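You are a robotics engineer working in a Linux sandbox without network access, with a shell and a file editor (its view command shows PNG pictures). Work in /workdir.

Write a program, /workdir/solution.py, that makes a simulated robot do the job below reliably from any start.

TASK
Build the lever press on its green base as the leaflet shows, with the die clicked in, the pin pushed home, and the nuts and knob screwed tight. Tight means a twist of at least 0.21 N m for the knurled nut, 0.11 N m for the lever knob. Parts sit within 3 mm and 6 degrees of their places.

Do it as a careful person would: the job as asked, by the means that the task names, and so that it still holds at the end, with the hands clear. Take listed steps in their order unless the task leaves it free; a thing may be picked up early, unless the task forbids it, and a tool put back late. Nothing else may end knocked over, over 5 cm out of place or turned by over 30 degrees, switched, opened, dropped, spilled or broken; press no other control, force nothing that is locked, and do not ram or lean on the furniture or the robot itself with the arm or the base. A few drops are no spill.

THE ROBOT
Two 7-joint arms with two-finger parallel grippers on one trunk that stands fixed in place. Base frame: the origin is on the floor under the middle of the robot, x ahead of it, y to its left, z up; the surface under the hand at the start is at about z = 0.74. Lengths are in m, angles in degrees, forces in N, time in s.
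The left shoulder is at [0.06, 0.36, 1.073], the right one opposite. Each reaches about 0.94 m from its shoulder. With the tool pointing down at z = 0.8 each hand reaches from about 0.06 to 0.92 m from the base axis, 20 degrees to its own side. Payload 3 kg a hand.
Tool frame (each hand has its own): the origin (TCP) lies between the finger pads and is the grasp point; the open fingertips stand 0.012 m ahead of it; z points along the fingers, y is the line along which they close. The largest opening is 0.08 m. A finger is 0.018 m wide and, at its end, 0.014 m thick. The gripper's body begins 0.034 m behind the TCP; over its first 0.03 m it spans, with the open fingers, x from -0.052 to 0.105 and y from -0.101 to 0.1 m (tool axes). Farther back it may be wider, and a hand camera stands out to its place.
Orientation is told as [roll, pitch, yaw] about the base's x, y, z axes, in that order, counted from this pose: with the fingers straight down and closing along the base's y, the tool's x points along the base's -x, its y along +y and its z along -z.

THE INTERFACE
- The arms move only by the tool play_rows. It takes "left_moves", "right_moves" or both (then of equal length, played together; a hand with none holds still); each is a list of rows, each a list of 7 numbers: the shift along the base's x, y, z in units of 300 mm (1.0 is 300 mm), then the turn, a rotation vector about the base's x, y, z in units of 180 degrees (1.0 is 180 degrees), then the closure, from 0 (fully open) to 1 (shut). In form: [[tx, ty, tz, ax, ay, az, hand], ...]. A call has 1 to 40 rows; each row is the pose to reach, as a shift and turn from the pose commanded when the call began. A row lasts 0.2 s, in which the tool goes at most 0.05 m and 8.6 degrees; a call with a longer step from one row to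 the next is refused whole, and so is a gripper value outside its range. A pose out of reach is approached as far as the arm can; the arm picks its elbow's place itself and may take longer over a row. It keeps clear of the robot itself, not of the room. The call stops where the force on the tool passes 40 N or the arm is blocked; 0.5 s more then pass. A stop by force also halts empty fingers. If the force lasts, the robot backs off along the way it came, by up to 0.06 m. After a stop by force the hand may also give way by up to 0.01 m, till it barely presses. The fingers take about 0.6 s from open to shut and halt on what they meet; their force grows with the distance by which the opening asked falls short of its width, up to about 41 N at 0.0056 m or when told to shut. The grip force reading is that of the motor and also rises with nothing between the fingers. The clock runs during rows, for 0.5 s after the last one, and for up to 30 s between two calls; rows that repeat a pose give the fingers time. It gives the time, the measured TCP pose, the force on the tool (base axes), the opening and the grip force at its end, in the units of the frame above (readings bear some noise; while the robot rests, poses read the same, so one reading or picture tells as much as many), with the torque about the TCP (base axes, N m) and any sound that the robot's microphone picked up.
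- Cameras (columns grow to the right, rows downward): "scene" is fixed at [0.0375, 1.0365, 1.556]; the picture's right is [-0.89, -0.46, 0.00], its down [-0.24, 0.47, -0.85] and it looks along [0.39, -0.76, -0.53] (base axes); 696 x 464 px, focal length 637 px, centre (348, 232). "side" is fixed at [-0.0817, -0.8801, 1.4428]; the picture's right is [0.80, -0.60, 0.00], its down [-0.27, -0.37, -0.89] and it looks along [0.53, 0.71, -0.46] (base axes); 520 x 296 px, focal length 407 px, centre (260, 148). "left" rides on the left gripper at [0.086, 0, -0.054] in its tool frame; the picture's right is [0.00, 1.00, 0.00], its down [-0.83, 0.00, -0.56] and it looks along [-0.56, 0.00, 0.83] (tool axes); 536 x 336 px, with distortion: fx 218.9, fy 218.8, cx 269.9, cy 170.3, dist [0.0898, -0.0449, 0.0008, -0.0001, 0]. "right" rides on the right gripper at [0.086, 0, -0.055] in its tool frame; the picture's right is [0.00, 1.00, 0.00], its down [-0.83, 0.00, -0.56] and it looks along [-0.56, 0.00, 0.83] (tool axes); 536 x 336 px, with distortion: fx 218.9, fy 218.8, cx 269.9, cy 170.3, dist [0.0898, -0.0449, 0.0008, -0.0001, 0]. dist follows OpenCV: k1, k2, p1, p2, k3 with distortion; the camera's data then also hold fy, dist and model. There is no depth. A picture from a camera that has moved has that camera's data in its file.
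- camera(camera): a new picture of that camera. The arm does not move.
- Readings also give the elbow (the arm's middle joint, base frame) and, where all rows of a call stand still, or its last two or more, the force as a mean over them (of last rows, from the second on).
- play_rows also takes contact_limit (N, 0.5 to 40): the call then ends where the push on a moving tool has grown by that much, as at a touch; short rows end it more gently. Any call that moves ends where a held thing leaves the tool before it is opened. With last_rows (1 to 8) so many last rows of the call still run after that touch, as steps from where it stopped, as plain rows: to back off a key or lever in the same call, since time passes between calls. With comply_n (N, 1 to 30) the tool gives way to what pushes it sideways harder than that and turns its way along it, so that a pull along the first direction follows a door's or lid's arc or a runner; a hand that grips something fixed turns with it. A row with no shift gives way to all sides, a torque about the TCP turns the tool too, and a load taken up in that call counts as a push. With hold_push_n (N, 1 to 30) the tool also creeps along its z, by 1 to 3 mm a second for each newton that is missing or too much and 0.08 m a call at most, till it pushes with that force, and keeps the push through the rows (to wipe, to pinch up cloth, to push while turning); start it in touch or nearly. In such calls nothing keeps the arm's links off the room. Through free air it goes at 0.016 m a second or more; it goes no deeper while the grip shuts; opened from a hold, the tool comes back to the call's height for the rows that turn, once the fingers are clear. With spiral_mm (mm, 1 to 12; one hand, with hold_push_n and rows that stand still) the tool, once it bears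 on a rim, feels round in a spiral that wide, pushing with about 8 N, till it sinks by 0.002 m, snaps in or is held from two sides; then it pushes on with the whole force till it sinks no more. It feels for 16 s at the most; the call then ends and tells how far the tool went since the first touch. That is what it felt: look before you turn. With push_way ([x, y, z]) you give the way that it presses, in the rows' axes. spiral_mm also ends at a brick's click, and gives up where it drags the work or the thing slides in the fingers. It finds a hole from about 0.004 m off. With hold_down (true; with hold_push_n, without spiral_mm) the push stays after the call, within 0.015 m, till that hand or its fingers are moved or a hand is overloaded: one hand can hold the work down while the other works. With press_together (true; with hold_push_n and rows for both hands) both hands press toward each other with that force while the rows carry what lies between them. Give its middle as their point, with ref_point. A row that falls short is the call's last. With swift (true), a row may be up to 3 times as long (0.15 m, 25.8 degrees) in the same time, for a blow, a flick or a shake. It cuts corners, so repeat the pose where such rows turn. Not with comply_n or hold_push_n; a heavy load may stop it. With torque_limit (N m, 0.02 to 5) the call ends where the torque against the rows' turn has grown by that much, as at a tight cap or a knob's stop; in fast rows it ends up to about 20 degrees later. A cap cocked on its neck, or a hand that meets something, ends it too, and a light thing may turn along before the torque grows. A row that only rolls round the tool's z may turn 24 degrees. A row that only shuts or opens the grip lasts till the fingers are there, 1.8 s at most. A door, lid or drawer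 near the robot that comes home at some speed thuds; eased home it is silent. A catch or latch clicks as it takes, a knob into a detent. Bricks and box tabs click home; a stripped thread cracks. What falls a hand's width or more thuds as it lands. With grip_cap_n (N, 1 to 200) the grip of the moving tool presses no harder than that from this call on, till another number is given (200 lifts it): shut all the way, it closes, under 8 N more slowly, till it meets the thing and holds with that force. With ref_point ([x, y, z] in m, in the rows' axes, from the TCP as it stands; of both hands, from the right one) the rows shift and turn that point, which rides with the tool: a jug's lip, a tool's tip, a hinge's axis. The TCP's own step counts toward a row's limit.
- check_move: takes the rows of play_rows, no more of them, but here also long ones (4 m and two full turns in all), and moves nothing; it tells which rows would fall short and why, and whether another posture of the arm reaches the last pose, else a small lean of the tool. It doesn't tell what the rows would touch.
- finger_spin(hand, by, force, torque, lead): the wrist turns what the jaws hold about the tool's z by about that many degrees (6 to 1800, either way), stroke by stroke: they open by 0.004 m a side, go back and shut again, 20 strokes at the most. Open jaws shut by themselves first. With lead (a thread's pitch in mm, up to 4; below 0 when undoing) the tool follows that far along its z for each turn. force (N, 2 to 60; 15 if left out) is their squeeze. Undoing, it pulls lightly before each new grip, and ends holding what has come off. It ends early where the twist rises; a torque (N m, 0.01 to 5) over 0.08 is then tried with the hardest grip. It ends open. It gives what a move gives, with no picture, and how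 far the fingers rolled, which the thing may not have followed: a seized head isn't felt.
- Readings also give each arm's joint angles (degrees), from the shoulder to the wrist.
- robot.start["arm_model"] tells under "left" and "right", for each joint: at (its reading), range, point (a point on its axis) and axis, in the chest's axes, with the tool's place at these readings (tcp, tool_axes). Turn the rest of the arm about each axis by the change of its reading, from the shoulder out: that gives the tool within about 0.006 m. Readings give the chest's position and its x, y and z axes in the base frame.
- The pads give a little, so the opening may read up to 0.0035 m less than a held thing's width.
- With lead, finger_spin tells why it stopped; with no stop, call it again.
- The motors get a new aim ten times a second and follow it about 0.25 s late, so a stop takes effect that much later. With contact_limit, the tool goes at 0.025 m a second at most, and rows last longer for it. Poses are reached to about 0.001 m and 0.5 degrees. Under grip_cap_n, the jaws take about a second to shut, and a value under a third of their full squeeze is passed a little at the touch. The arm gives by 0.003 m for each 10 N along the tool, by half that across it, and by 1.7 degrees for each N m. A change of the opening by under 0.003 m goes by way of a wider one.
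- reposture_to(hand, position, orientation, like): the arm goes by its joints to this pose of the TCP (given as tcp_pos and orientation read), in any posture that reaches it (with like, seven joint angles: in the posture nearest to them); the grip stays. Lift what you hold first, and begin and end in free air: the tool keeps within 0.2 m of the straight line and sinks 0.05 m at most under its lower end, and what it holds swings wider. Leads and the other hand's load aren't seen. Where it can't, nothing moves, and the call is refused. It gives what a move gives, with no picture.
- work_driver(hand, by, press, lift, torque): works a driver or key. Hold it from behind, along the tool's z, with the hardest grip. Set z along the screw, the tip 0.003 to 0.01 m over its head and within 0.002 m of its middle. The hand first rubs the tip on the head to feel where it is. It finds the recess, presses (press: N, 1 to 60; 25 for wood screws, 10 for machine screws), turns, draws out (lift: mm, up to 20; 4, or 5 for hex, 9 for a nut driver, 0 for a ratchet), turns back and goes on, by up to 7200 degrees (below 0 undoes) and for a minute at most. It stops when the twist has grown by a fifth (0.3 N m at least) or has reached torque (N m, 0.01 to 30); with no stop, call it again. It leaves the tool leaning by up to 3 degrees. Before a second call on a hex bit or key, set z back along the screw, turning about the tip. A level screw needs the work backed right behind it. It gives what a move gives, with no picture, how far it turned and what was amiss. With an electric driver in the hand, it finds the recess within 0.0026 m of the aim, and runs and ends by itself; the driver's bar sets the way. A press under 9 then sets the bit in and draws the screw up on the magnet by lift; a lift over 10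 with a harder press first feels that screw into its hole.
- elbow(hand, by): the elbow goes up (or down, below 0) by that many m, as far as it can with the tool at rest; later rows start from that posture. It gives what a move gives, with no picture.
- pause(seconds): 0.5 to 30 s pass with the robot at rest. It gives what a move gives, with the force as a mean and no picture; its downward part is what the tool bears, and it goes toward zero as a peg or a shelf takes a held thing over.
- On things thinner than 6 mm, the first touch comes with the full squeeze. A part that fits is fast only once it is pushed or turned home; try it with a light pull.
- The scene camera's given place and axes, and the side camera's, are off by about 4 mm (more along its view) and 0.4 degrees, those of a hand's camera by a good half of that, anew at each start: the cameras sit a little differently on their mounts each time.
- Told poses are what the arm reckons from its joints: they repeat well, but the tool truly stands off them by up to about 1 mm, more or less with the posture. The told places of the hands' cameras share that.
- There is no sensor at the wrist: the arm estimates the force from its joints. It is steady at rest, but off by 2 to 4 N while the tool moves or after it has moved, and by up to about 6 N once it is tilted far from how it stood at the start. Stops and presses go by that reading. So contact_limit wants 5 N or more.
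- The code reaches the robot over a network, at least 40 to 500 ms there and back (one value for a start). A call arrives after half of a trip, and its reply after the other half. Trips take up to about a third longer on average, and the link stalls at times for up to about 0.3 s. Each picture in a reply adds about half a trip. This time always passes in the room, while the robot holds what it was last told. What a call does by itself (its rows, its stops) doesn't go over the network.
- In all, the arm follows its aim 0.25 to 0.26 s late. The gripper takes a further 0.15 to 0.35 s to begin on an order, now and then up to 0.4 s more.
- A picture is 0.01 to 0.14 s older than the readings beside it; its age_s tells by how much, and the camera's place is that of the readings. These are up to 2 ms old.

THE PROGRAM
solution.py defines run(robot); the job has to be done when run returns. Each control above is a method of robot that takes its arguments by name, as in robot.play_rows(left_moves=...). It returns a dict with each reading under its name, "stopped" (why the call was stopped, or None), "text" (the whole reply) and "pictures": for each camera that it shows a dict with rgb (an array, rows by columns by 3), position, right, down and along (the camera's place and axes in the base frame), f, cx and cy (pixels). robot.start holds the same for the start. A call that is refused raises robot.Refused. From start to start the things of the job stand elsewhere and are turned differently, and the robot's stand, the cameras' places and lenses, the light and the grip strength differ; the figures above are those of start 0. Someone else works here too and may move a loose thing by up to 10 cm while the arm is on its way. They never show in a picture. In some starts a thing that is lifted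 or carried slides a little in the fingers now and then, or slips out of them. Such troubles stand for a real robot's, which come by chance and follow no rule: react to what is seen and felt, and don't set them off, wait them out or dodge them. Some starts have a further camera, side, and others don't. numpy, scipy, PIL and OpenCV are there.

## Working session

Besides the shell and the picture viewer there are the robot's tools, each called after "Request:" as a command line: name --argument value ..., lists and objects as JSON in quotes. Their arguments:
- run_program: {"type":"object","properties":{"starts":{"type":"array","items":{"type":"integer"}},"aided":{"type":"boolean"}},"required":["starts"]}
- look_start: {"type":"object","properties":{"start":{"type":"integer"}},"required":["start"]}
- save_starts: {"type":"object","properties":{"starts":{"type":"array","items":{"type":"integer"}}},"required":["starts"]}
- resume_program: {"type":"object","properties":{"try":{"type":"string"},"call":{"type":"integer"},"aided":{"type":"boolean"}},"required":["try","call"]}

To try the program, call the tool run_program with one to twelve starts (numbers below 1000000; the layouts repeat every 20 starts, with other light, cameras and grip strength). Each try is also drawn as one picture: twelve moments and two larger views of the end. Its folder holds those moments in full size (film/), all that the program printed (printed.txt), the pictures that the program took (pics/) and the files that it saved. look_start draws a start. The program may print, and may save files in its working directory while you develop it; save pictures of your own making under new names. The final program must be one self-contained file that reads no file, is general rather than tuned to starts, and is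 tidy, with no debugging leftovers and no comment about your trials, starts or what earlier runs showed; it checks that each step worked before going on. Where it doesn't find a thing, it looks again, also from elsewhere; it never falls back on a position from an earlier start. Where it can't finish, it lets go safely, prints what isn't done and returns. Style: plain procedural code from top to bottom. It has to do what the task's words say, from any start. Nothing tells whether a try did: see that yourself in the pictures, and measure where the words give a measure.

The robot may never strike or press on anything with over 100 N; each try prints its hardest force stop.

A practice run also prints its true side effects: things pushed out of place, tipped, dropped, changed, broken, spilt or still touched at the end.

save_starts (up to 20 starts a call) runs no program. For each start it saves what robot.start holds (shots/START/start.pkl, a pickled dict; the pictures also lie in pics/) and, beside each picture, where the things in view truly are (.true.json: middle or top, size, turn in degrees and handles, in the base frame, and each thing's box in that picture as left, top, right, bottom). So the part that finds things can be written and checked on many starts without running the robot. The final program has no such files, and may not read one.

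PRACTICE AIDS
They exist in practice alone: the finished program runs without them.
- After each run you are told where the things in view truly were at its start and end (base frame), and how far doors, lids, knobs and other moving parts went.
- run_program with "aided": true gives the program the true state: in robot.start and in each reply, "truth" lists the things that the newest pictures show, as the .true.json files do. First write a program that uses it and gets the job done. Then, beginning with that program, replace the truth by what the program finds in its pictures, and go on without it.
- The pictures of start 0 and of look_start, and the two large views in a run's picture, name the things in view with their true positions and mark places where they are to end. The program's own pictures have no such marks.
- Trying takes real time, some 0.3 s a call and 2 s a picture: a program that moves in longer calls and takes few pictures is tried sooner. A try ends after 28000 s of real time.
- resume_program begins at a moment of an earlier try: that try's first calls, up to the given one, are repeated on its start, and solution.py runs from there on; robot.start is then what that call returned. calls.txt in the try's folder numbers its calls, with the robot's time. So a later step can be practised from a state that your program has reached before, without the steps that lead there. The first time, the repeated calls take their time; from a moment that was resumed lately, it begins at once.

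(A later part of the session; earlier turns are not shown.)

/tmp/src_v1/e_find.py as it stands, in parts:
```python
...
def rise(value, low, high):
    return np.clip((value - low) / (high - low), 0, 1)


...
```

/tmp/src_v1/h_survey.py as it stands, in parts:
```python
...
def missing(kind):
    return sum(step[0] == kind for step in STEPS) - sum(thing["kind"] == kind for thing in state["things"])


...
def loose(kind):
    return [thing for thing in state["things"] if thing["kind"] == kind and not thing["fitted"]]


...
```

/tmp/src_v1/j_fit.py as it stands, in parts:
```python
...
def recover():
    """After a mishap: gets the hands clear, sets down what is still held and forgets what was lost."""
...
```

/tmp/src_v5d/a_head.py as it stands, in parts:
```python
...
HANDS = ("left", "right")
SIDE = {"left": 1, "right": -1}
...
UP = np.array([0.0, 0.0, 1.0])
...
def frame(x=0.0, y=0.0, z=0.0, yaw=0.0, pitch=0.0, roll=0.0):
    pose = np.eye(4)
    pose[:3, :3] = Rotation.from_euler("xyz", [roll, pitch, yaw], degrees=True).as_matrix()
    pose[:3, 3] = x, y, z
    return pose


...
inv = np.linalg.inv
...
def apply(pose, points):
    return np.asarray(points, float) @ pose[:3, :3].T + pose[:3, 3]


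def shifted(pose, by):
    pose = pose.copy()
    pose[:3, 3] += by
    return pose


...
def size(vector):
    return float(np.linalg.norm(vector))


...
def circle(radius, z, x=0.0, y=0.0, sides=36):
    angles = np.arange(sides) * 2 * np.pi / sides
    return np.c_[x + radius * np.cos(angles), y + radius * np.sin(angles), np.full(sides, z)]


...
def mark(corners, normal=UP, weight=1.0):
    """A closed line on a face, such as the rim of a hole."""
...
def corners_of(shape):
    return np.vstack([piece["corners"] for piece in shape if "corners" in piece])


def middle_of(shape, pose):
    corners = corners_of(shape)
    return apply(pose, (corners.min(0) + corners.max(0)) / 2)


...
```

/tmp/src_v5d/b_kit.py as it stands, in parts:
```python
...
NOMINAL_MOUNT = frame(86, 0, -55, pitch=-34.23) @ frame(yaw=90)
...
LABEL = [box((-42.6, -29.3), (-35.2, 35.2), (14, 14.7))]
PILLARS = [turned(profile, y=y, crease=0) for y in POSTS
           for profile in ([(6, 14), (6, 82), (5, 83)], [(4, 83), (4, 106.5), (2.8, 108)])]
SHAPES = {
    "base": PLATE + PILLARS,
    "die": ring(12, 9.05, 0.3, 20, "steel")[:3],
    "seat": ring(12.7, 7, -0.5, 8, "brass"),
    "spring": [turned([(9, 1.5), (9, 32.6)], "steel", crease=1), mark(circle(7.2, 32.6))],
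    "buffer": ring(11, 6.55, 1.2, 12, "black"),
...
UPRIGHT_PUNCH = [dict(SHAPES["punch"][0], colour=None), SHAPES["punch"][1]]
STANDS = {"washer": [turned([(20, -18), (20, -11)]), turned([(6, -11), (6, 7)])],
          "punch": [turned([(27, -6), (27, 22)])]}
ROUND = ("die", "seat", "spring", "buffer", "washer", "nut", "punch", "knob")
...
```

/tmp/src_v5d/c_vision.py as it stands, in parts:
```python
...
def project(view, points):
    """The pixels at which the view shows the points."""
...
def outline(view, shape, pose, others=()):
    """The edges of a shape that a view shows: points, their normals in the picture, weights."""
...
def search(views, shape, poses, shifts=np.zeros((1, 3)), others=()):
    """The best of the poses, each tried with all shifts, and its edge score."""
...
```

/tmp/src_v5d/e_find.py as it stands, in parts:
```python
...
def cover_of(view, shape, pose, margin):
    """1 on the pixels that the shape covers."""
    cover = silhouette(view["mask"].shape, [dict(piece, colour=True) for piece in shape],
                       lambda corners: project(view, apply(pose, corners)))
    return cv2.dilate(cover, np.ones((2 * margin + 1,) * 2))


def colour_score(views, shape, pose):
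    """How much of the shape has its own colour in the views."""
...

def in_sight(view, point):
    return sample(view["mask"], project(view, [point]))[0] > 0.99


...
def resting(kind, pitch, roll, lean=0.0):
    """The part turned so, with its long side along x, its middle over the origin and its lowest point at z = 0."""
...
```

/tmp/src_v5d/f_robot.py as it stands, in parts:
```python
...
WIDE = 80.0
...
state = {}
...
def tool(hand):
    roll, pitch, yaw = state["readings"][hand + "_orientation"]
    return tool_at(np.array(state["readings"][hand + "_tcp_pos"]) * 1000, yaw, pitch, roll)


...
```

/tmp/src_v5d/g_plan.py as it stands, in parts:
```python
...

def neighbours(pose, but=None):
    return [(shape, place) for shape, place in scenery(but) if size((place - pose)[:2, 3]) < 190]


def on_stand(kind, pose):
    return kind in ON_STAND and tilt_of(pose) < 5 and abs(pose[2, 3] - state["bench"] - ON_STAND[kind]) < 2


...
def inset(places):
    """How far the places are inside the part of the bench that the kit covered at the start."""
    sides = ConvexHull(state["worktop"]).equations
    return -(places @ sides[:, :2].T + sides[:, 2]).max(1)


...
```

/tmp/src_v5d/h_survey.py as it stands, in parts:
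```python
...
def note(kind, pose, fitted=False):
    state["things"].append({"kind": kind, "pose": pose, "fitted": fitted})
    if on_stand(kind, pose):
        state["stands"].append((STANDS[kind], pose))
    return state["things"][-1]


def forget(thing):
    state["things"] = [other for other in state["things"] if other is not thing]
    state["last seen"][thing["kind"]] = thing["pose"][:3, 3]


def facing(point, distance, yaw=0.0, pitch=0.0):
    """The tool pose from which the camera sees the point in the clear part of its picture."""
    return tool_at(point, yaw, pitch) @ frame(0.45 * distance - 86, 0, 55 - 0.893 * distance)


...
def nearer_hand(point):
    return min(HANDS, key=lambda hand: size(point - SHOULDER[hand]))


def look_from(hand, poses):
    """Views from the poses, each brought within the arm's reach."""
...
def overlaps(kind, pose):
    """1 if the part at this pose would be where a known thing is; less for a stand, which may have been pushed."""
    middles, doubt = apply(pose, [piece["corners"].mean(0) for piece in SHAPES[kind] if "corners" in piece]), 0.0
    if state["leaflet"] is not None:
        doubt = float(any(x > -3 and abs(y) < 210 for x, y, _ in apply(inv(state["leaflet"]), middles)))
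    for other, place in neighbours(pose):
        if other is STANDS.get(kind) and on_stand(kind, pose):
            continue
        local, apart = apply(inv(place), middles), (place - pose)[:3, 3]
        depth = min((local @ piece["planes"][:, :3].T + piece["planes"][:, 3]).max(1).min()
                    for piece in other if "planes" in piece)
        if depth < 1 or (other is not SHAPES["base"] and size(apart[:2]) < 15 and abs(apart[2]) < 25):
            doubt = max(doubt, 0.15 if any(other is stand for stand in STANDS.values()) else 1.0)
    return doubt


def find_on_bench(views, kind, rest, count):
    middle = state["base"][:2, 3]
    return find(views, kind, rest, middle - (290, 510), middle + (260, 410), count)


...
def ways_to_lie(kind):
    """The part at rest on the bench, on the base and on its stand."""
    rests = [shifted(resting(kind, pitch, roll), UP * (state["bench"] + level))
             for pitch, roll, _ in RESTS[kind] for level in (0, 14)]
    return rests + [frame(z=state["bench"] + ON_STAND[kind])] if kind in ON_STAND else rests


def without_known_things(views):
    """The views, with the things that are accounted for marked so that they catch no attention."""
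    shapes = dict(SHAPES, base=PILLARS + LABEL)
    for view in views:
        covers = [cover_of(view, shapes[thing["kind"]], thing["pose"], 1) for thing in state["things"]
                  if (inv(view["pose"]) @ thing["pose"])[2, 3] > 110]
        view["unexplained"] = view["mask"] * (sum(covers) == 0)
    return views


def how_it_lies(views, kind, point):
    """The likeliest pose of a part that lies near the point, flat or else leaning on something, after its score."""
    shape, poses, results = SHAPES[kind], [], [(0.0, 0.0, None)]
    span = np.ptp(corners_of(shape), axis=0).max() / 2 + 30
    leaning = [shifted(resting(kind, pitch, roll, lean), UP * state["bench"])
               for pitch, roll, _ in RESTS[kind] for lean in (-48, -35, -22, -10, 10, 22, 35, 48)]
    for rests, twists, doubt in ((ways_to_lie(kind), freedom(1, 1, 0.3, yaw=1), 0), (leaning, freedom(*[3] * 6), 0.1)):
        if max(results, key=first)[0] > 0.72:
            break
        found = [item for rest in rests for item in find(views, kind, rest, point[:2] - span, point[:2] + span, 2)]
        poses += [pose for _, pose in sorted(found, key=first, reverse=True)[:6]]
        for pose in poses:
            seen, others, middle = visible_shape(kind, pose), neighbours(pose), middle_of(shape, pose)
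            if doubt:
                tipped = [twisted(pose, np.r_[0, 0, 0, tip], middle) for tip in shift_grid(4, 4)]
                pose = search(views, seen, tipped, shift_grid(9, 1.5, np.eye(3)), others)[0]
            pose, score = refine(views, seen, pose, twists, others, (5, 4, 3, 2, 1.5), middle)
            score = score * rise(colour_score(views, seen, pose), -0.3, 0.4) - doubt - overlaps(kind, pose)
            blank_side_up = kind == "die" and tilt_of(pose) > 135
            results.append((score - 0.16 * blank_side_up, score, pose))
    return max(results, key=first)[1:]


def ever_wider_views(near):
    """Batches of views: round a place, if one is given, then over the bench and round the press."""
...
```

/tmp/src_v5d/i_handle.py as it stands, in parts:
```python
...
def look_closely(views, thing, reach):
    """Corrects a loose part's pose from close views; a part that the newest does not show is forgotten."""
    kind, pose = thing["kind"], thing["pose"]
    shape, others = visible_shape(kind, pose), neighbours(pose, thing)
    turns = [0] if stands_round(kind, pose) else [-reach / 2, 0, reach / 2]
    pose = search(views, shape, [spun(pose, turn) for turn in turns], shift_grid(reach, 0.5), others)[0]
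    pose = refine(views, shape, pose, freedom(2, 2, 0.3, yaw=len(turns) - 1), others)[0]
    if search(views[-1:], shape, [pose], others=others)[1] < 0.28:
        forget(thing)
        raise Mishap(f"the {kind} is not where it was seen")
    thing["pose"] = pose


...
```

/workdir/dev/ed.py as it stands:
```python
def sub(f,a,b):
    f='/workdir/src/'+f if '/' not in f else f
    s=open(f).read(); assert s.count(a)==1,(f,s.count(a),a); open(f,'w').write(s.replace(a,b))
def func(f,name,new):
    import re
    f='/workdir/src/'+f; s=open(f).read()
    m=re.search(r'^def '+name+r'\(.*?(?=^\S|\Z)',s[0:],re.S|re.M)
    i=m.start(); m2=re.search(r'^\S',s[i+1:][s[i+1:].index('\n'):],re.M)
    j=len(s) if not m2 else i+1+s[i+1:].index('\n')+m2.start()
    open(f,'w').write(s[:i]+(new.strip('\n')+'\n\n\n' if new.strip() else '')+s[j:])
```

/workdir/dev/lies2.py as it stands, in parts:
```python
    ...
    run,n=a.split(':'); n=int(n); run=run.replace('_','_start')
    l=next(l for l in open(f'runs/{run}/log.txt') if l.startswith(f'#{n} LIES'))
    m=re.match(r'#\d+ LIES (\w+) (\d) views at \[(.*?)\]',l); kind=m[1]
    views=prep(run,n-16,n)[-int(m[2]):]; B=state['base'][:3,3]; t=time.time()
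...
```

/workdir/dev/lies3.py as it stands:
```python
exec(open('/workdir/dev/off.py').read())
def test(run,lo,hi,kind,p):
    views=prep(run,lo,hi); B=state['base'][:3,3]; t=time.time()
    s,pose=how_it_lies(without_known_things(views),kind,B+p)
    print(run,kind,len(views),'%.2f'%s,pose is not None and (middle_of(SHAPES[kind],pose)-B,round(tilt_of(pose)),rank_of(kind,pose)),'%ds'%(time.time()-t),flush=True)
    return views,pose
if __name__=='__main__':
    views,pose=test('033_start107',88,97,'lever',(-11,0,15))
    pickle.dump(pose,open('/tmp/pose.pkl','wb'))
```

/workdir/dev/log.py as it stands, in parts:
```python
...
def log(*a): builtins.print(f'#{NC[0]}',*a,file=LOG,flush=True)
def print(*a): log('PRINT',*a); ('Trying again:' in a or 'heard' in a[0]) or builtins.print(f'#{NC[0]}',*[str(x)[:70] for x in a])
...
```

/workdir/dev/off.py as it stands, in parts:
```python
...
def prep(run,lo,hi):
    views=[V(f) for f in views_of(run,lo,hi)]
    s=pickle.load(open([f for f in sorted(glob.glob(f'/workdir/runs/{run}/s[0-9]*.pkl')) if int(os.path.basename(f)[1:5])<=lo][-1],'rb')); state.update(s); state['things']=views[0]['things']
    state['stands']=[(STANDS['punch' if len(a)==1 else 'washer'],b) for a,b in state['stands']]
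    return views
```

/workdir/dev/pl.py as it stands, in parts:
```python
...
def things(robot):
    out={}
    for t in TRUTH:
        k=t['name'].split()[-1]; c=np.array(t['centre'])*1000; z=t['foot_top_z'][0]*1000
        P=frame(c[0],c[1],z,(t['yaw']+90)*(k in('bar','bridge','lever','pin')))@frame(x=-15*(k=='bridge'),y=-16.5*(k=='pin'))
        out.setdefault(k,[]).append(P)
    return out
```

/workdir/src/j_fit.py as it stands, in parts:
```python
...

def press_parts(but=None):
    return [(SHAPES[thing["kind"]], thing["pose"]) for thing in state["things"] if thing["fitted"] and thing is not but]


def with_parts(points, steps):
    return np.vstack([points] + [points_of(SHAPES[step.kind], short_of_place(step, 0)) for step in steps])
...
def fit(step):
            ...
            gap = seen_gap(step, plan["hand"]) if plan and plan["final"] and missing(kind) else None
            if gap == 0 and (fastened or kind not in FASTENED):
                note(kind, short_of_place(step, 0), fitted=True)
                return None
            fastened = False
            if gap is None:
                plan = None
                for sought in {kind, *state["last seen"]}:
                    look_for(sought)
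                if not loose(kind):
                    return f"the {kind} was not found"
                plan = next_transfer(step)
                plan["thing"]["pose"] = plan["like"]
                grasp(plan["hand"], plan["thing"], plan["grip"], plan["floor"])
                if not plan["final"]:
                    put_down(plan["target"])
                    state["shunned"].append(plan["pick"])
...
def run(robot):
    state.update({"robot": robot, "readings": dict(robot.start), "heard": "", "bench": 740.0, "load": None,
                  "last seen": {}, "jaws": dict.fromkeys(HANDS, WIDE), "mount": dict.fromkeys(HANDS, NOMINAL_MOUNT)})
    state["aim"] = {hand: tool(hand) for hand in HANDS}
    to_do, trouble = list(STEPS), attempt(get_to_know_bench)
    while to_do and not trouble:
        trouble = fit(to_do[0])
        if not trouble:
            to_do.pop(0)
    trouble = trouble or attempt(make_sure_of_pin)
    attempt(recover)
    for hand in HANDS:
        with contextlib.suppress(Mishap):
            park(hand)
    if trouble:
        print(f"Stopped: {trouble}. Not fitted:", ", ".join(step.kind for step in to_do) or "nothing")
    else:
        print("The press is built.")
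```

```bash
cd /workdir && cat dev/ed.py && cat > /tmp/e.py <<'E'
exec(open('/workdir/dev/ed.py').read())
sub('b_kit.py','''STANDS = {"washer"''','''# A spring is seen through, and its coils tell as much as its outline.
COILS = [mark(circle(7.8, z, sides=18), normal) for z in range(4, 32, 2) for normal in (UP, -UP)]
STANDS = {"washer"''')
sub('e_find.py','''def in_sight(''','''def coil_score(views, kind, pose, others):
    return search(views, COILS, [pose], others=others)[1] - 0.08 if kind == "spring" else 0.0


def in_sight(''')
sub('h_survey.py','''    leaning = [shifted(resting(kind, pitch, roll, lean), UP * state["bench"])
''','''    levels = (0, 14) if size(point[:2] - state["base"][:2, 3]) < 110 else (0,)
    leaning = [shifted(resting(kind, pitch, roll, lean), UP * (state["bench"] + level)) for level in levels
''')
sub('h_survey.py','''        poses += [pose for _, pose in sorted(found, key=first, reverse=True)[:6]]
''','''        found.sort(key=lambda item: item[0] - 0.1 * overlaps(kind, item[1]), reverse=True)
        poses += [pose for _, pose in found[:4 + 2 * len(levels)]]
''')
sub('h_survey.py','''            score = score * rise(colour_score(views, seen, pose), -0.3, 0.4) - doubt''','''            score += coil_score(views, kind, pose, others)
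            score = score * rise(colour_score(views, seen, pose), -0.3, 0.4) - doubt''')
sub('i_handle.py','''others=others)[1] < 0.28:''','''others=others)[1] + max(0, coil_score(views, kind, pose, others)) < 0.28:''')
E
python /tmp/e.py; cat > /tmp/a.py <<'E'
exec(open('/workdir/dev/lies3.py').read().split("if __name__")[0])
import re
for run in sys.argv[1:]:
    for l in open(f'runs/{run}/log.txt'):
        if 'LIES spring' not in l: continue
        n=int(l[1:l.index(' ')]); s=float(re.search(r'score ([-\d.]+)',l)[1])
        p=np.array(re.search(r'at \[(.*?)\]',l)[1].split(),float)
        if s>0.14: print(n,s,end=' '); test(run,n-10,n,'spring',p)
E
python /tmp/a.py 036_start128 036_start122 > /tmp/o1 & python /tmp/a.py 036_start125 021_start45 022_start61 > /tmp/o2; wait; cat /tmp/o1 /tmp/o2
```

```text
def sub(f,a,b):
    f='/workdir/src/'+f if '/' not in f else f
    s=open(f).read(); assert s.count(a)==1,(f,s.count(a),a); open(f,'w').write(s.replace(a,b))
def func(f,name,new):
    import re
    f='/workdir/src/'+f; s=open(f).read()
    m=re.search(r'^def '+name+r'\(.*?(?=^\S|\Z)',s[0:],re.S|re.M)
    i=m.start(); m2=re.search(r'^\S',s[i+1:][s[i+1:].index('\n'):],re.M)
    j=len(s) if not m2 else i+1+s[i+1:].index('\n')+m2.start()
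    open(f,'w').write(s[:i]+(new.strip('\n')+'\n\n\n' if new.strip() else '')+s[j:])
276 0.23 036_start128 spring 4 0.46 (array([-25.87,  16.13,  30.13]), 69, 3) 15s
289 0.21 036_start128 spring 4 0.38 (array([-28.13,  18.85,  26.93]), 65, 3) 16s
319 0.15 036_start128 spring 4 0.12 (array([-277.24, -173.48,    8.98]), 90, 1) 8s
351 0.24 036_start128 spring 4 0.50 (array([-24.12,  15.  ,  29.25]), 62, 3) 15s
364 0.38 036_start128 spring 4 0.46 (array([ -83.18, -467.4 ,   24.48]), 2, 0) 8s
399 0.15 036_start128 spring 4 0.11 (array([-267.61,  -66.21,   31.06]), 0, 0) 8s
475 0.17 036_start128 spring 4 0.17 (array([-275.53,   43.06,    8.97]), 90, 1) 7s
183 0.68 036_start122 spring 4 0.97 (array([ 67.05, 188.76,  17.19]), 0, 0) 0s
418 0.45 036_start125 spring 4 0.58 (array([137.84, 134.12,   9.09]), 90, 1) 8s
458 0.51 036_start125 spring 4 0.66 (array([-143.92,  102.06,    8.96]), 90, 1) 8s
510 0.52 036_start125 spring 4 0.71 (array([-79.79, -14.46,   8.89]), 90, 1) 15s
233 0.25 021_start45 spring 4 0.00 False 3s
246 0.29 021_start45 spring 4 0.27 (array([-203.01, -158.52,   15.36]), 38, 3) 8s
259 0.17 021_start45 spring 4 0.25 (array([-198.  , -111.24,    9.05]), 90, 1) 8s
290 0.6 021_start45 spring 4 0.73 (array([-132.69,  166.88,    9.01]), 90, 1) 1s
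242 0.56 022_start61 spring 4 0.80 (array([142.76,   4.96,   8.6 ]), 90, 1) 1s
306 0.5 022_start61 spring 4 0.63 (array([-200.48,  -28.21,    9.17]), 90, 1) 8s
```

```bash
cd /workdir && cat > /tmp/e.py <<'E'
exec(open('/workdir/dev/ed.py').read())
func('h_survey.py','look_for','''
def suspects_in(views, kind, near, examined):
    """The likeliest places, of those not yet examined, where the views may show such a part."""
    found, suspects = [] if near is None else [(0.2, np.r_[near[:2], state["bench"] + 15])], []
    for rest in ways_to_lie(kind):
        for score, pose in find_on_bench(views, kind, rest, 10 if kind in ROUND else 4):
            far = 3 * outside(pose) + (0 if near is None else rise(size((pose[:3, 3] - near)[:2]), 130, 400))
            found.append((score / (1 + far + 3 * overlaps(kind, pose)), middle_of(SHAPES[kind], pose)))
    for score, point in sorted(found, key=first, reverse=True):
        if score > 0.12 and all(size((point - other)[:2]) > 22 for other in examined + suspects):
            suspects.append(point)
    return suspects[:3]


def look_for(kind):
    """Looks for parts of this kind that are missing, in whatever way they may lie.
    The press hides much, so a faint likeness there counts when the part is seen nowhere else."""
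    near, examined, faint = state["last seen"].pop(kind, None), [], []
    batches = ever_wider_views(near)
    while missing(kind) and (views := next(batches, None)) is not None:
        for point in suspects_in(without_known_things(views), kind, near, examined):
            if missing(kind):
                hand = nearer_hand(point)
                close = look_from(hand, [facing(point, 190, yaw - 20 * SIDE[hand], pitch)
                                         for yaw, pitch in ((-70, -5), (0, 22), (0, -15), (70, -5))])
                score, pose = how_it_lies(without_known_things(close), kind, point)
                examined.append(point)
                if score > 0.42 and score - 0.15 * outside(pose) > 0.42:
                    note(kind, pose)
                elif score > 0.22 and size((pose - state["base"])[:2, 3]) < 110:
                    faint.append((score, pose))
    if missing(kind) and faint and state["guesses"] < 3:
        state["guesses"] += 1
        note(kind, max(faint, key=first)[1])
''')
sub('h_survey.py','''def find_on_bench(''','''def outside(pose):
    """0 on the part of the bench that the kit covered, 1 well beyond it, among other things."""
    return rise(inset(pose[None, :2, 3])[0], -30, -90)


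def find_on_bench(''')
sub('h_survey.py','''if score > 0.42 and score - 0.15 * outside(pose) > 0.42:''','''if score > 0.42 + 0.15 * outside(pose):''')
sub('h_survey.py','''[(0.0, 0.0, None)]''','''[(0.0, 0.0, frame(*point))]''')
sub('j_fit.py','''    state.update({"robot": robot, "readings": dict(robot.start), "heard": "", "bench": 740.0, "load": None,
                  "last seen": {}, "jaws": dict.fromkeys(HANDS, WIDE), "mount": dict.fromkeys(HANDS, NOMINAL_MOUNT)})
''','''    state.update({"robot": robot, "readings": dict(robot.start), "heard": "", "bench": 740.0, "load": None,
                  "last seen": {}, "guesses": 0, "jaws": dict.fromkeys(HANDS, WIDE),
                  "mount": dict.fromkeys(HANDS, NOMINAL_MOUNT)})
''')
E
python /tmp/e.py; cat > /tmp/x.py <<'E'

_g=get_to_know_bench
def get_to_know_bench():
    _g(); t=loose('spring')[0]; t['pose']=tool('left'); forget(t); state['jaws']['left']=0; state['aim']={h:tool(h) for h in HANDS}; recover()
E
python dev/mkresume.py 036_start128 227 1 /tmp/x.py; python - <<'E'
exec(open('/workdir/dev/off.py').read())
prep('036_start128',354,364); print(outside(shifted(state['base'],(-83,-467,0))), inset(state['base'][None,:2,3]+[-83,-467]))
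E
```

```text
1926 lines
0.15554778443340828 [-39.33]
```

Request:
resume_program --try "036_start128" --call 240 --aided true

```text
start 128: the program ran to its end; ended at 952 s after 230 calls; force stops 0; side effects: none; picture: runs/037_start128/film.png
truly, at the start (base frame, m): spring seat middle [0.521, 0.076, 0.744], turned 67.0 degrees; return spring middle [0.423, 0.159, 0.757], turned -88.0 degrees; rubber buffer middle [0.723, 0.236, 0.746], turned 72.0 degrees; thick washer middle [0.498, 0.021, 0.76], turned -111.0 degrees; spring seat middle [0.53, 0.468, 0.744], turned 95.0 degrees; return spring middle [0.442, 0.45, 0.757], turned 88.0 degrees; rubber buffer middle [0.733, 0.19, 0.746], turned -120.0 degrees; thick washer middle [0.48, -0.025, 0.76], turned -111.0 degrees; slide bar middle [0.571, 0.372, 0.747], turned -25.0 degrees; punch middle [0.519, 0.247, 0.78], turned -120.0 degrees; press bridge middle [0.6, -0.073, 0.765], turned -121.0 degrees; press lever middle [0.698, -0.197, 0.75], turned -92.0 degrees; pivot pin middle [0.532, 0.141, 0.747], turned -75.0 degrees; nest die middle [0.447, 0.245, 0.75], turned 77.0 degrees; knurled nut middle [0.467, -0.302, 0.748], turned -105.0 degrees; knurled nut middle [0.724, -0.07, 0.748], turned 5.0 degrees
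truly, at the end (base frame, m): spring seat middle [0.645, 0.092, 0.758], turned 77.0 degrees; return spring middle [0.645, 0.188, 0.779], turned -79.0 degrees; rubber buffer middle [0.723, 0.236, 0.746], turned 72.0 degrees; thick washer middle [0.498, 0.021, 0.76], turned -111.0 degrees; spring seat middle [0.645, 0.188, 0.758], turned 82.0 degrees; return spring middle [0.644, 0.092, 0.779], turned -7.0 degrees; rubber buffer middle [0.733, 0.19, 0.746], turned -120.0 degrees; thick washer middle [0.48, -0.025, 0.76], turned -111.0 degrees; slide bar middle [0.571, 0.372, 0.747], turned -25.0 degrees; punch middle [0.519, 0.247, 0.78], turned -120.0 degrees; press bridge middle [0.6, -0.073, 0.765], turned -121.0 degrees; press lever middle [0.698, -0.197, 0.75], turned -92.0 degrees; pivot pin middle [0.532, 0.141, 0.747], turned -75.0 degrees; nest die middle [0.645, 0.14, 0.758], turned 59.0 degrees; knurled nut middle [0.467, -0.302, 0.748], turned -105.0 degrees; knurled nut middle [0.724, -0.07, 0.748], turned 5.0 degrees
#229 Stopped: practice over. Not fitted: bar, buffer, buffer, punch, bridge, washer, washer, nut, nut, lever, p
```

```bash
cd /workdir && bash dev/sum.sh 037 150 | grep -v " check "; cat src/f_robot.py
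```

```text
== 037_start128
#27 LIES spring 4 views at [-37.5 21.2 23. ] score 0.40 (([-5.6, 2.3, 31.5]), ([-18. , 126.2]), 3) [[0.0, 48.0, 40.0, -79.0, 0], [-23.0, 15.0, 31.0, 6
#40 LIES spring 4 views at [-16.2 7.1 31. ] score 0.46 (([-32.5, 21.2, 19.8]), ([-42.1, 51.6]), 3) [[0.0, 48.0, 40.0, -79.0, 0], [-23.0, 15.0, 31.0, 6
#40 PRINT Trying again: no hand can get at the spring
#66 LIES spring 4 views at [-43.1 29.2 15. ] score 0.45 (([-5.9, 3.2, 31.5]), ([-26.5, 122.6]), 3) [[0.0, 48.0, 40.0, -79.0, 0], [-23.0, 15.0, 31.0, 6
#66 PRINT Trying again: no hand can get at the spring
#92 LIES spring 4 views at [-10.5 8.3 23. ] score 0.42 (([-24.1, 13.7, 28.8]), ([-40.9, 53.6]), 3) [[0.0, 48.0, 40.0, -79.0, 0], [-23.0, 15.0, 31.0, 6
#122 LIES spring 4 views at [-35.9 19.1 23. ] score 0.45 (([-5.4, 1.9, 31.2]), ([-20.8, 126. ]), 3) [[0.0, 48.0, 40.0, -79.0, 0], [-23.0, 15.0, 31.0, 
#131 PRINT Trying again: the grip on the spring has the wrong width
#134 PRINT Trying again: no hand can get at the spring
#160 LIES spring 4 views at [11.5 -3.8 15. ] score 0.59 (([-36.6, 6.9, 23.2]), ([88., 90.]), 1) [[0.0, 48.0, 40.0, -79.0, 0], [-36.0, 7.0, 24.0, 175.0
#162 PLAN spring right RELAY cost 34.7 pick [-36.2 15.9 29.3 88. 168. ] put [-183.7 7.8 13.5 90. 180. ] 
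#203 LIES spring 4 views at [-182. -1.9 9. ] score 0.78 (([-182.3, -1.9, 8.8]), ([-87.9, 90. ]), 1) [[0.0, 48.0, 40.0, -79.0, 0], [-182.0, -1.0, 10.0,
#229 PRINT Stopped: practice over. Not fitted: bar, buffer, buffer, punch, bridge, washer, washer, nut, nut, lever, pin, knob
#229 END cpu 183 t 952.0
# ---------------------------------------------------------------- the robot

SHOULDER = {"left": np.array([60.0, 360.0, 1073.0]), "right": np.array([60.0, -360.0, 1073.0])}
# The hand above its fingers, as boxes in the tool frame: x from, x to, half width, lower end.
HAND_BOXES = [(-21, 21, 102, -34), (-26, 26, 103, -50), (-32, 32, 104, -76), (66, 106, 16, -35),
              (20, 70, 9, -55), (-53, -20, 16, -45), (-50, 50, 50, -100)]
HAND_POINTS = np.array([(x, y, end) for low, high, half, end in HAND_BOXES for x in np.linspace(low, high, 3)
                        for y in np.linspace(-half, half, half // 12 + 2)])
WRIST_RADIUS = 65.0
FINGERTIP = 12.3
WIDE = 80.0
ROW_UNITS = np.repeat([300.0, 180.0], 3)
# What is known so far: the readings, each hand's commanded pose (aim), opening (jaws) and camera mount, the base,
# the things and their stands, the held part (load), and the tool poses that came to nothing in this step (shunned).
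state = {}


class Mishap(Exception):
    """Something did not go as it should."""


# The other errors arise where a picture shows nothing of the thing that is measured in it.
MISHAPS = (Mishap, ValueError, IndexError, cv2.error)


def call(control, **arguments):
    """Uses one of the robot's controls, and keeps its readings and what it heard."""
    try:
        reply = getattr(state["robot"], control)(**arguments)
    except state["robot"].Refused as refusal:
        raise Mishap(f"the robot refused: {refusal}") from None
    state["readings"].update(reply)
    state["heard"] += " ".join(line for line in reply["text"].splitlines() if "heard" in line)
    return reply


def tool(hand):
    roll, pitch, yaw = state["readings"][hand + "_orientation"]
    return tool_at(np.array(state["readings"][hand + "_tcp_pos"]) * 1000, yaw, pitch, roll)


def opening(hand):
    return state["readings"][hand + "_grip_width"] * 1000


def wrist_turn(hand, pose):
    """How far the last joint stands from the middle of its range at this pose."""
    x, y, _ = pose[:3, 3] - SHOULDER[hand]
    return wrapped(yaw_of(pose) - np.degrees(np.arctan2(y, x)) + 45 * SIDE[hand])


def stretch(hand, pose):
    """The distance from the shoulder to the wrist at this pose."""
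    shoulder = (SHOULDER[hand] - pose[:3, 3]) @ pose[:3, :3]
    return float(np.hypot(size(shoulder[:2]) - 88, shoulder[2] + 207))


def wrist_bend(hand, pose):
    """By how much the hand points further down than the forearm. Near 0 the wrist is apt to flip over."""
    wrist, length = apply(pose, (0, 0, -207)) - SHOULDER[hand], stretch(hand, pose)
    forearm = np.arctan2(wrist[2], size(wrist[:2]) - 88) - np.arccos(min((length + 47520 / length) / 786, 1))
    return np.degrees(forearm - np.arctan2(pose[:2, 2] @ wrist[:2] / size(wrist[:2]), -pose[2, 2])) + 78


def lowest_wrist(pose):
    """Where the wrist is at this pose if it hangs as low as it can."""
    return apply(pose, np.r_[-88 * pose[2, :2] / max(size(pose[2, :2]), 0.1), -207])


def hand_points(pose, width):
    tips = list(itertools.product((-9, 9), (-width / 2 - 14, width / 2 + 14), [FINGERTIP]))
    return apply(pose, tips), np.vstack([apply(pose, HAND_POINTS), lowest_wrist(pose) - UP * WRIST_RADIUS])


def above(pose, floor, width=WIDE):
    """The pose, raised as far as the hand needs to stay over the floor."""
    tips, body = hand_points(pose, width)
    return shifted(pose, UP * max(0.0, floor + 1.2 - tips[:, 2].min(), floor + 5 - body[:, 2].min()))


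def raised(pose):
    return above(pose, state["bench"] + 192)


def way(hand, stations, step=45.0, turn=8.0, least=1):
    """Poses on straight lines through the stations, with the wrist turning inside its range."""
    poses = []
    for start, goal in zip(stations, stations[1:]):
        heading = [yaw_of(pose) - wrist_turn(hand, pose) for pose in (start, goal)]
        spin = wrapped(heading[1] - heading[0]) + wrist_turn(hand, goal) - wrist_turn(hand, start)
        rest = twist_between(start, spun(goal, -spin))
        count = max(least, int(max(size(rest[:3]) / step, (abs(spin) + size(rest[3:])) / turn)) + 1)
        poses += [spun(twisted(start, rest * k / count), spin * k / count) for k in range(1, count + 1)]
    return poses


def rows_of(hand, poses):
    closure = float(np.clip(1 - state["jaws"][hand] / WIDE, 0, 1))
    return [[*map(float, twist_between(state["aim"][hand], pose) / ROW_UNITS), closure] for pose in poses]


def play(hand, poses, **options):
    """Plays a row for each pose, and notices if the held part is lost."""
    reply = call("play_rows", **{hand + "_moves": rows_of(hand, poses)}, **options)
    gave_way = reply["stopped"] or "hold_push_n" in options or "out of reach" in reply["text"]
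    state["aim"][hand] = tool(hand) if gave_way else poses[-1]
    if state["load"] and state["load"]["hand"] == hand and opening(hand) < state["load"]["grip"]["width"] - 6:
        raise Mishap(f"the {state['load']['thing']['kind']} slipped out of the fingers")
    return reply


def move(hand, *goals, step=45.0, **options):
    """Moves through the goals. Tells whether it was stopped on the way."""
    poses = way(hand, [state["aim"][hand], *goals], step)
    for k in range(0, len(poses), 20):
        if play(hand, poses[k:k + 20] + poses[-1:] * (k + 20 >= len(poses)), **options)["stopped"]:
            return True
    return False


def move_freely(hand, *goals, **options):
    """A move through free air, after which the readings tell what pose is commanded."""
    for _ in range(3):
        if move(hand, *goals, **options):
            raise Mishap(f"the {hand} hand was stopped")
        miss = twist_between(goals[-1], tool(hand))
        if size(miss[:3]) < 1.5 and size(miss[3:]) < 0.8:
            state["aim"][hand] = twisted(goals[-1], 0.35 * miss)
            return
        state["aim"][hand], goals, options = tool(hand), goals[-1:], {"contact_limit": 12}
        if size(miss) > 20:
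            break
    raise Mishap(f"the {hand} hand fell short of its goal")


def park(hand):
    """Takes the hand aside, and gives an arm that has wound itself up its plain posture again."""
    rest = tool_at((520, 560 * SIDE[hand], state["bench"] + 330), -20 * SIDE[hand])
    for height in (192, 330):
        if size(twist_between(rest, tool(hand))) > 10:
            with contextlib.suppress(Mishap):
                move(hand, above(state["aim"][hand], state["bench"] + height), rest)
            state["aim"][hand] = tool(hand)
    if wound_up(hand) and tool(hand)[2, 3] > state["bench"] + 220:
        with contextlib.suppress(Mishap):
            call("reposture_to", hand=hand, position=list(rest[:3, 3] / 1000), orientation=[0, 0, yaw_of(rest)],
                 like=[-23, -5, 0, 128, 0, 57, -43])
        state["aim"][hand] = tool(hand)
    if size(twist_between(rest, tool(hand))[:3]) > 80:
        raise Mishap(f"the {hand} hand cannot get out of the way")


def wound_up(hand):
    return np.abs(state["readings"][hand + "_joint angles"][2:5:2]).max() > 60


def make_ready(hand):
    park(OTHER[hand])
    if wound_up(hand):
        park(hand)


def travel(hand, goal):
    park(OTHER[hand])
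    move_freely(hand, raised(state["aim"][hand]), raised(goal), goal)


def reachable(hand, *stations):
    """Whether the arm can travel to the first pose and go on through the others."""
    poses = way(hand, [state["aim"][hand], raised(state["aim"][hand]), raised(stations[0]), *stations], 1000, 60)
    try:
        return "short" not in state["robot"].check_move(**{hand + "_moves": rows_of(hand, poses)})["text"]
    except state["robot"].Refused:
        return False


def jaws(hand, width, squeeze=200):
    state["jaws"][hand] = width
    play(hand, [state["aim"][hand]] * 2, grip_cap_n=squeeze)


def look(hand):
    picture = call("camera", camera=hand)["pictures"][hand]
    return make_view(picture, tool(hand)[:3, 3], opening(hand), state["mount"][hand])
```

```bash
cd /workdir && cat > dev/lies4.py <<'E'
# offline how_it_lies on logged sightings near the press, against the logged truth: lies4.py PART NPARTS
exec(open('/workdir/dev/off.py').read())
import re
cases=[]; seen=collections.Counter()
for f in sorted(glob.glob('/workdir/runs/0[23]*/log.txt')):
    run=f.split('/')[-2]
    if run<'024': continue
    for l in open(f):
        if ' LIES ' not in l or ' [[' not in l: continue
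        n=int(l[1:l.index(' ')]); kind=l.split()[2]
        p=np.array(re.search(r'at \[(.*?)\]',l)[1].split(),float)
        T=np.array(eval(re.search(r' (\[\[.*\]\])',l)[1]))[:,:3]; T=T[np.linalg.norm(T-p,axis=1).argmin()]
        if size(p[:2])>135: continue
        key=(run,kind,tuple(T//4),size((T-p)[:2])<45); seen[key]+=1
        if seen[key]<=(5 if kind=='spring' else 2): cases.append((run,n,kind,p,T))
k,m=int(sys.argv[1]),int(sys.argv[2])
for run,n,kind,p,T in cases[k::m]:
    views=prep(run,n-10,n)[-4:]; B=state['base'][:3,3]; t=time.time()
    s,pose=how_it_lies(without_known_things(views),kind,B+p)
    print(run,'%4d'%n,'%-6s'%kind,T.astype(int),'off %3d'%size((T-p)[:2]),'| %.2f err %3d'%(s,size(middle_of(SHAPES[kind],pose)-B-T)),'%ds'%(time.time()-t),flush=True)
E
cat > /tmp/r.sh <<'E'
cd /workdir; python dev/lies4.py 0 2 > /tmp/o1 & python dev/lies4.py 1 2 > /tmp/o2; wait; sort /tmp/o1 /tmp/o2 > $1
E
time bash /tmp/r.sh /tmp/L0; cat /tmp/L0
```

```text
027_start73   35 lever  [  19 -110   11] off   0 | 0.71 err   1 101s
027_start73   70 lever  [  19 -110   11] off   1 | 0.71 err   1 101s
028_start63  101 pin    [ 25 -50  21] off   1 | 0.69 err   0 16s
028_start63  157 pin    [ 29 -44  21] off   8 | 0.66 err   0 16s
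028_start63  253 pin    [ 32 -39  21] off   0 | 0.64 err   0 16s
028_start63  394 pin    [ 32 -39  21] off   0 | 0.47 err  22 16s
033_start107   97 lever  [-54  31  66] off  52 | 0.44 err   0 197s
034_start107   72 lever  [ 50 -42  70] off  74 | 0.26 err  66 196s
034_start107  222 lever  [ 50 -42  70] off  82 | 0.57 err   2 164s
035_start107   70 lever  [  27 -121   11] off   1 | 0.74 err   1 22s
037_start128   27 spring [-23  15  31] off  15 | 0.47 err  20 14s
037_start128   40 spring [-23  15  31] off  10 | 0.46 err  15 16s
037_start128   66 spring [-23  15  31] off  24 | 0.46 err  20 14s
037_start128   92 spring [-23  15  31] off  14 | 0.42 err   2 15s
037_start128  122 spring [-23  15  31] off  13 | 0.44 err  21 14s
037_start128  160 spring [-36   7  24] off  48 | 0.58 err   0 16s
real	9m0.250s
user	15m28.374s
sys	0m18.598s
```

```bash
cd /workdir && cat > /tmp/e.py <<'E'
exec(open('/workdir/dev/ed.py').read())
func('h_survey.py','without_known_things','''
def without_known_things(views):
    """The views, with the colours and edges that known things account for marked so that they catch no attention."""
    shapes = dict(SHAPES, base=PILLARS + LABEL)
    for view in views:
        edges = np.ones_like(view["mask"])
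        for thing in state["things"]:
            kind, pose = thing["kind"], thing["pose"]
            if (inv(view["pose"]) @ pose)[2, 3] > 110:
                view["unexplained"] = view["unexplained"] * (1 - cover_of(view, shapes[kind], pose, 1))
                if thing["fitted"]:
                    for pixel in project(view, outline(view, SHAPES[kind], pose, press_parts(thing))[0]):
                        cv2.circle(edges, pixel.round().astype(int), 2, 0.3, -1)
        view["slopes"] = view["slopes"] * edges[..., None]
    return views
''')
func('j_fit.py','press_parts','')
sub('g_plan.py','''def neighbours(''','''def press_parts(but=None):
    return [(SHAPES[thing["kind"]], thing["pose"]) for thing in state["things"] if thing["fitted"] and thing is not but]


def neighbours(''')
sub('h_survey.py','''    middles, doubt = apply(pose, [piece["corners"].mean(0) for piece in SHAPES[kind] if "corners" in piece]), 0.0
''','''    solids = [piece["corners"] for piece in SHAPES[kind] if "corners" in piece]
    core, doubt = apply(pose, np.vstack([0.6 * corners.mean(0) + 0.4 * corners for corners in solids])), 0.0
''')
sub('h_survey.py','''apply(inv(state["leaflet"]), middles)''','''apply(inv(state["leaflet"]), core)''')
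sub('h_survey.py','''apply(inv(place), middles)''','''apply(inv(place), core)''')
sub('h_survey.py','''if depth < 1 or''','''if depth < 0 or''')
E
python /tmp/e.py; sed -i 's/^for run,n,kind,p,T in cases\[k::m\]:/for run,n,kind,p,T in [c for c in cases if c[2] in sys.argv[3]][k::m]:/' dev/lies4.py; (python dev/lies4.py 2 2 lever > /tmp/o1 &) ; python dev/lies4.py 0 1 pin,spring
```

```text
028_start63  101 pin    [ 25 -50  21] off   1 | 0.65 err   0 18s
028_start63  157 pin    [ 29 -44  21] off   8 | 0.62 err   0 18s
028_start63  253 pin    [ 32 -39  21] off   0 | 0.57 err   0 18s
028_start63  394 pin    [ 32 -39  21] off   0 | 0.57 err   0 18s
037_start128   27 spring [-23  15  31] off  15 | 0.36 err   7 15s
037_start128   40 spring [-23  15  31] off  10 | 0.34 err  12 15s
037_start128   66 spring [-23  15  31] off  24 | 0.37 err  12 16s
037_start128   92 spring [-23  15  31] off  14 | 0.35 err  10 16s
037_start128  122 spring [-23  15  31] off  13 | 0.33 err  12 16s
037_start128  160 spring [-36   7  24] off  48 | 0.41 err   0 16s
```

```bash
cd /workdir && cat > /tmp/e.py <<'E'
exec(open('/workdir/dev/ed.py').read())
func('h_survey.py','overlaps','''
def depth_in(shape, pose, points):
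    """How deep the deepest of the points is inside the shape."""
    local = apply(inv(pose), points)
    return max(-(local @ piece["planes"][:, :3].T + piece["planes"][:, 3]).max(1).min()
               for piece in shape if "planes" in piece)


def overlaps(kind, pose):
    """1 if the part at this pose would be where a known thing is; less where only its corners are,
    or for a stand, which may have been pushed."""
    middles = apply(pose, [piece["corners"].mean(0) for piece in SHAPES[kind] if "corners" in piece])
    doubt = 0.2 * rise(max(depth_in(*part, apply(pose, corners_of(SHAPES[kind]))) for part in press_parts()), 2, 6)
    if state["leaflet"] is not None:
        doubt = max(doubt, any(x > -3 and abs(y) < 210 for x, y, _ in apply(inv(state["leaflet"]), middles)))
    for other, place in neighbours(pose):
        if other is STANDS.get(kind) and on_stand(kind, pose):
            continue
        apart = (place - pose)[:3, 3]
        same_spot = other is not SHAPES["base"] and size(apart[:2]) < 15 and abs(apart[2]) < 25
        if same_spot or depth_in(other, place, middles) > -1:
            doubt = max(doubt, 0.15 if any(other is stand for stand in STANDS.values()) else 1.0)
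    return doubt
''')
sub('h_survey.py','2, 0.3, -1)','2, 0.5, -1)')
E
python /tmp/e.py;  python dev/lies4.py 0 1 pin,spring; cat /tmp/o1
```

```text
028_start63  101 pin    [ 25 -50  21] off   1 | 0.67 err   0 20s
028_start63  157 pin    [ 29 -44  21] off   8 | 0.63 err   0 23s
028_start63  253 pin    [ 32 -39  21] off   0 | 0.59 err   0 24s
028_start63  394 pin    [ 32 -39  21] off   0 | 0.59 err   0 23s
037_start128   27 spring [-23  15  31] off  15 | 0.33 err   8 20s
037_start128   40 spring [-23  15  31] off  10 | 0.34 err  12 19s
037_start128   66 spring [-23  15  31] off  24 | 0.35 err   0 20s
037_start128   92 spring [-23  15  31] off  14 | 0.34 err   2 20s
037_start128  122 spring [-23  15  31] off  13 | 0.34 err   8 20s
037_start128  160 spring [-36   7  24] off  48 | 0.46 err   0 20s
033_start107   97 lever  [-54  31  66] off  52 | 0.35 err   0 213s
```

```bash
cd /workdir && pkill -f lies4; cat > /tmp/a.py <<'E'
exec(open('/workdir/dev/lies3.py').read().split("if __name__")[0])
C=[('028_start63',101,k,(25,-50,21)) for k in ('spring','washer','knob','buffer','nut','punch')]+[('033_start107',97,k,(-11,0,15)) for k in ('pin','washer','nut','knob','buffer','spring')]+[('037_start128',160,k,(11,-4,15)) for k in ('seat','washer','buffer','pin')]
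for run,n,k,p in C[int(sys.argv[1])::2]: test(run,n-10,n,k,np.array(p))
E
python /tmp/a.py 0 > /tmp/o1 & python /tmp/a.py 1 > /tmp/o2; wait; sort /tmp/o1 /tmp/o2
```

```text
028_start63 buffer 4 0.54 (array([ 14.47, -64.33,  25.  ]), 90, 1) 17s
028_start63 knob 4 0.00 (array([ 25., -50.,  39.]), 0, 0) 1s
028_start63 nut 4 0.43 (array([ 15.9 , -64.21,  27.48]), 90, 1) 29s
028_start63 punch 4 0.18 (array([ 33.73, -50.38,  32.  ]), 114, 3) 25s
028_start63 spring 4 0.14 (array([ 33.  , -70.07,  22.98]), 90, 1) 18s
028_start63 washer 4 0.17 (array([ 27.  , -31.26,  20.32]), 0, 0) 16s
033_start107 buffer 4 0.16 (array([-64.83,  42.51,  15.43]), 109, 3) 15s
033_start107 knob 4 0.00 (array([-11.,   0.,  33.]), 0, 0) 1s
033_start107 nut 4 0.06 (array([-24.02, -18.91,  27.38]), 90, 1) 12s
033_start107 pin 4 0.17 (array([40.43, 29.29, 21.04]), 0, 0) 20s
033_start107 spring 4 0.17 (array([14.21, 27.48, 17.07]), 0, 0) 18s
033_start107 washer 4 0.13 (array([  6.57, -24.08,  16.4 ]), 0, 0) 15s
037_start128 buffer 4 0.21 (array([-34.57,   5.85,  25.  ]), 90, 1) 15s
037_start128 pin 4 0.10 (array([-48.39,   0.81,  21.03]), 0, 0) 21s
037_start128 seat 4 0.00 (array([11.  , -4.  , 18.75]), 0, 0) 1s
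037_start128 washer 4 0.26 (array([-38.89,   8.82,  24.55]), 90, 1) 16s
```

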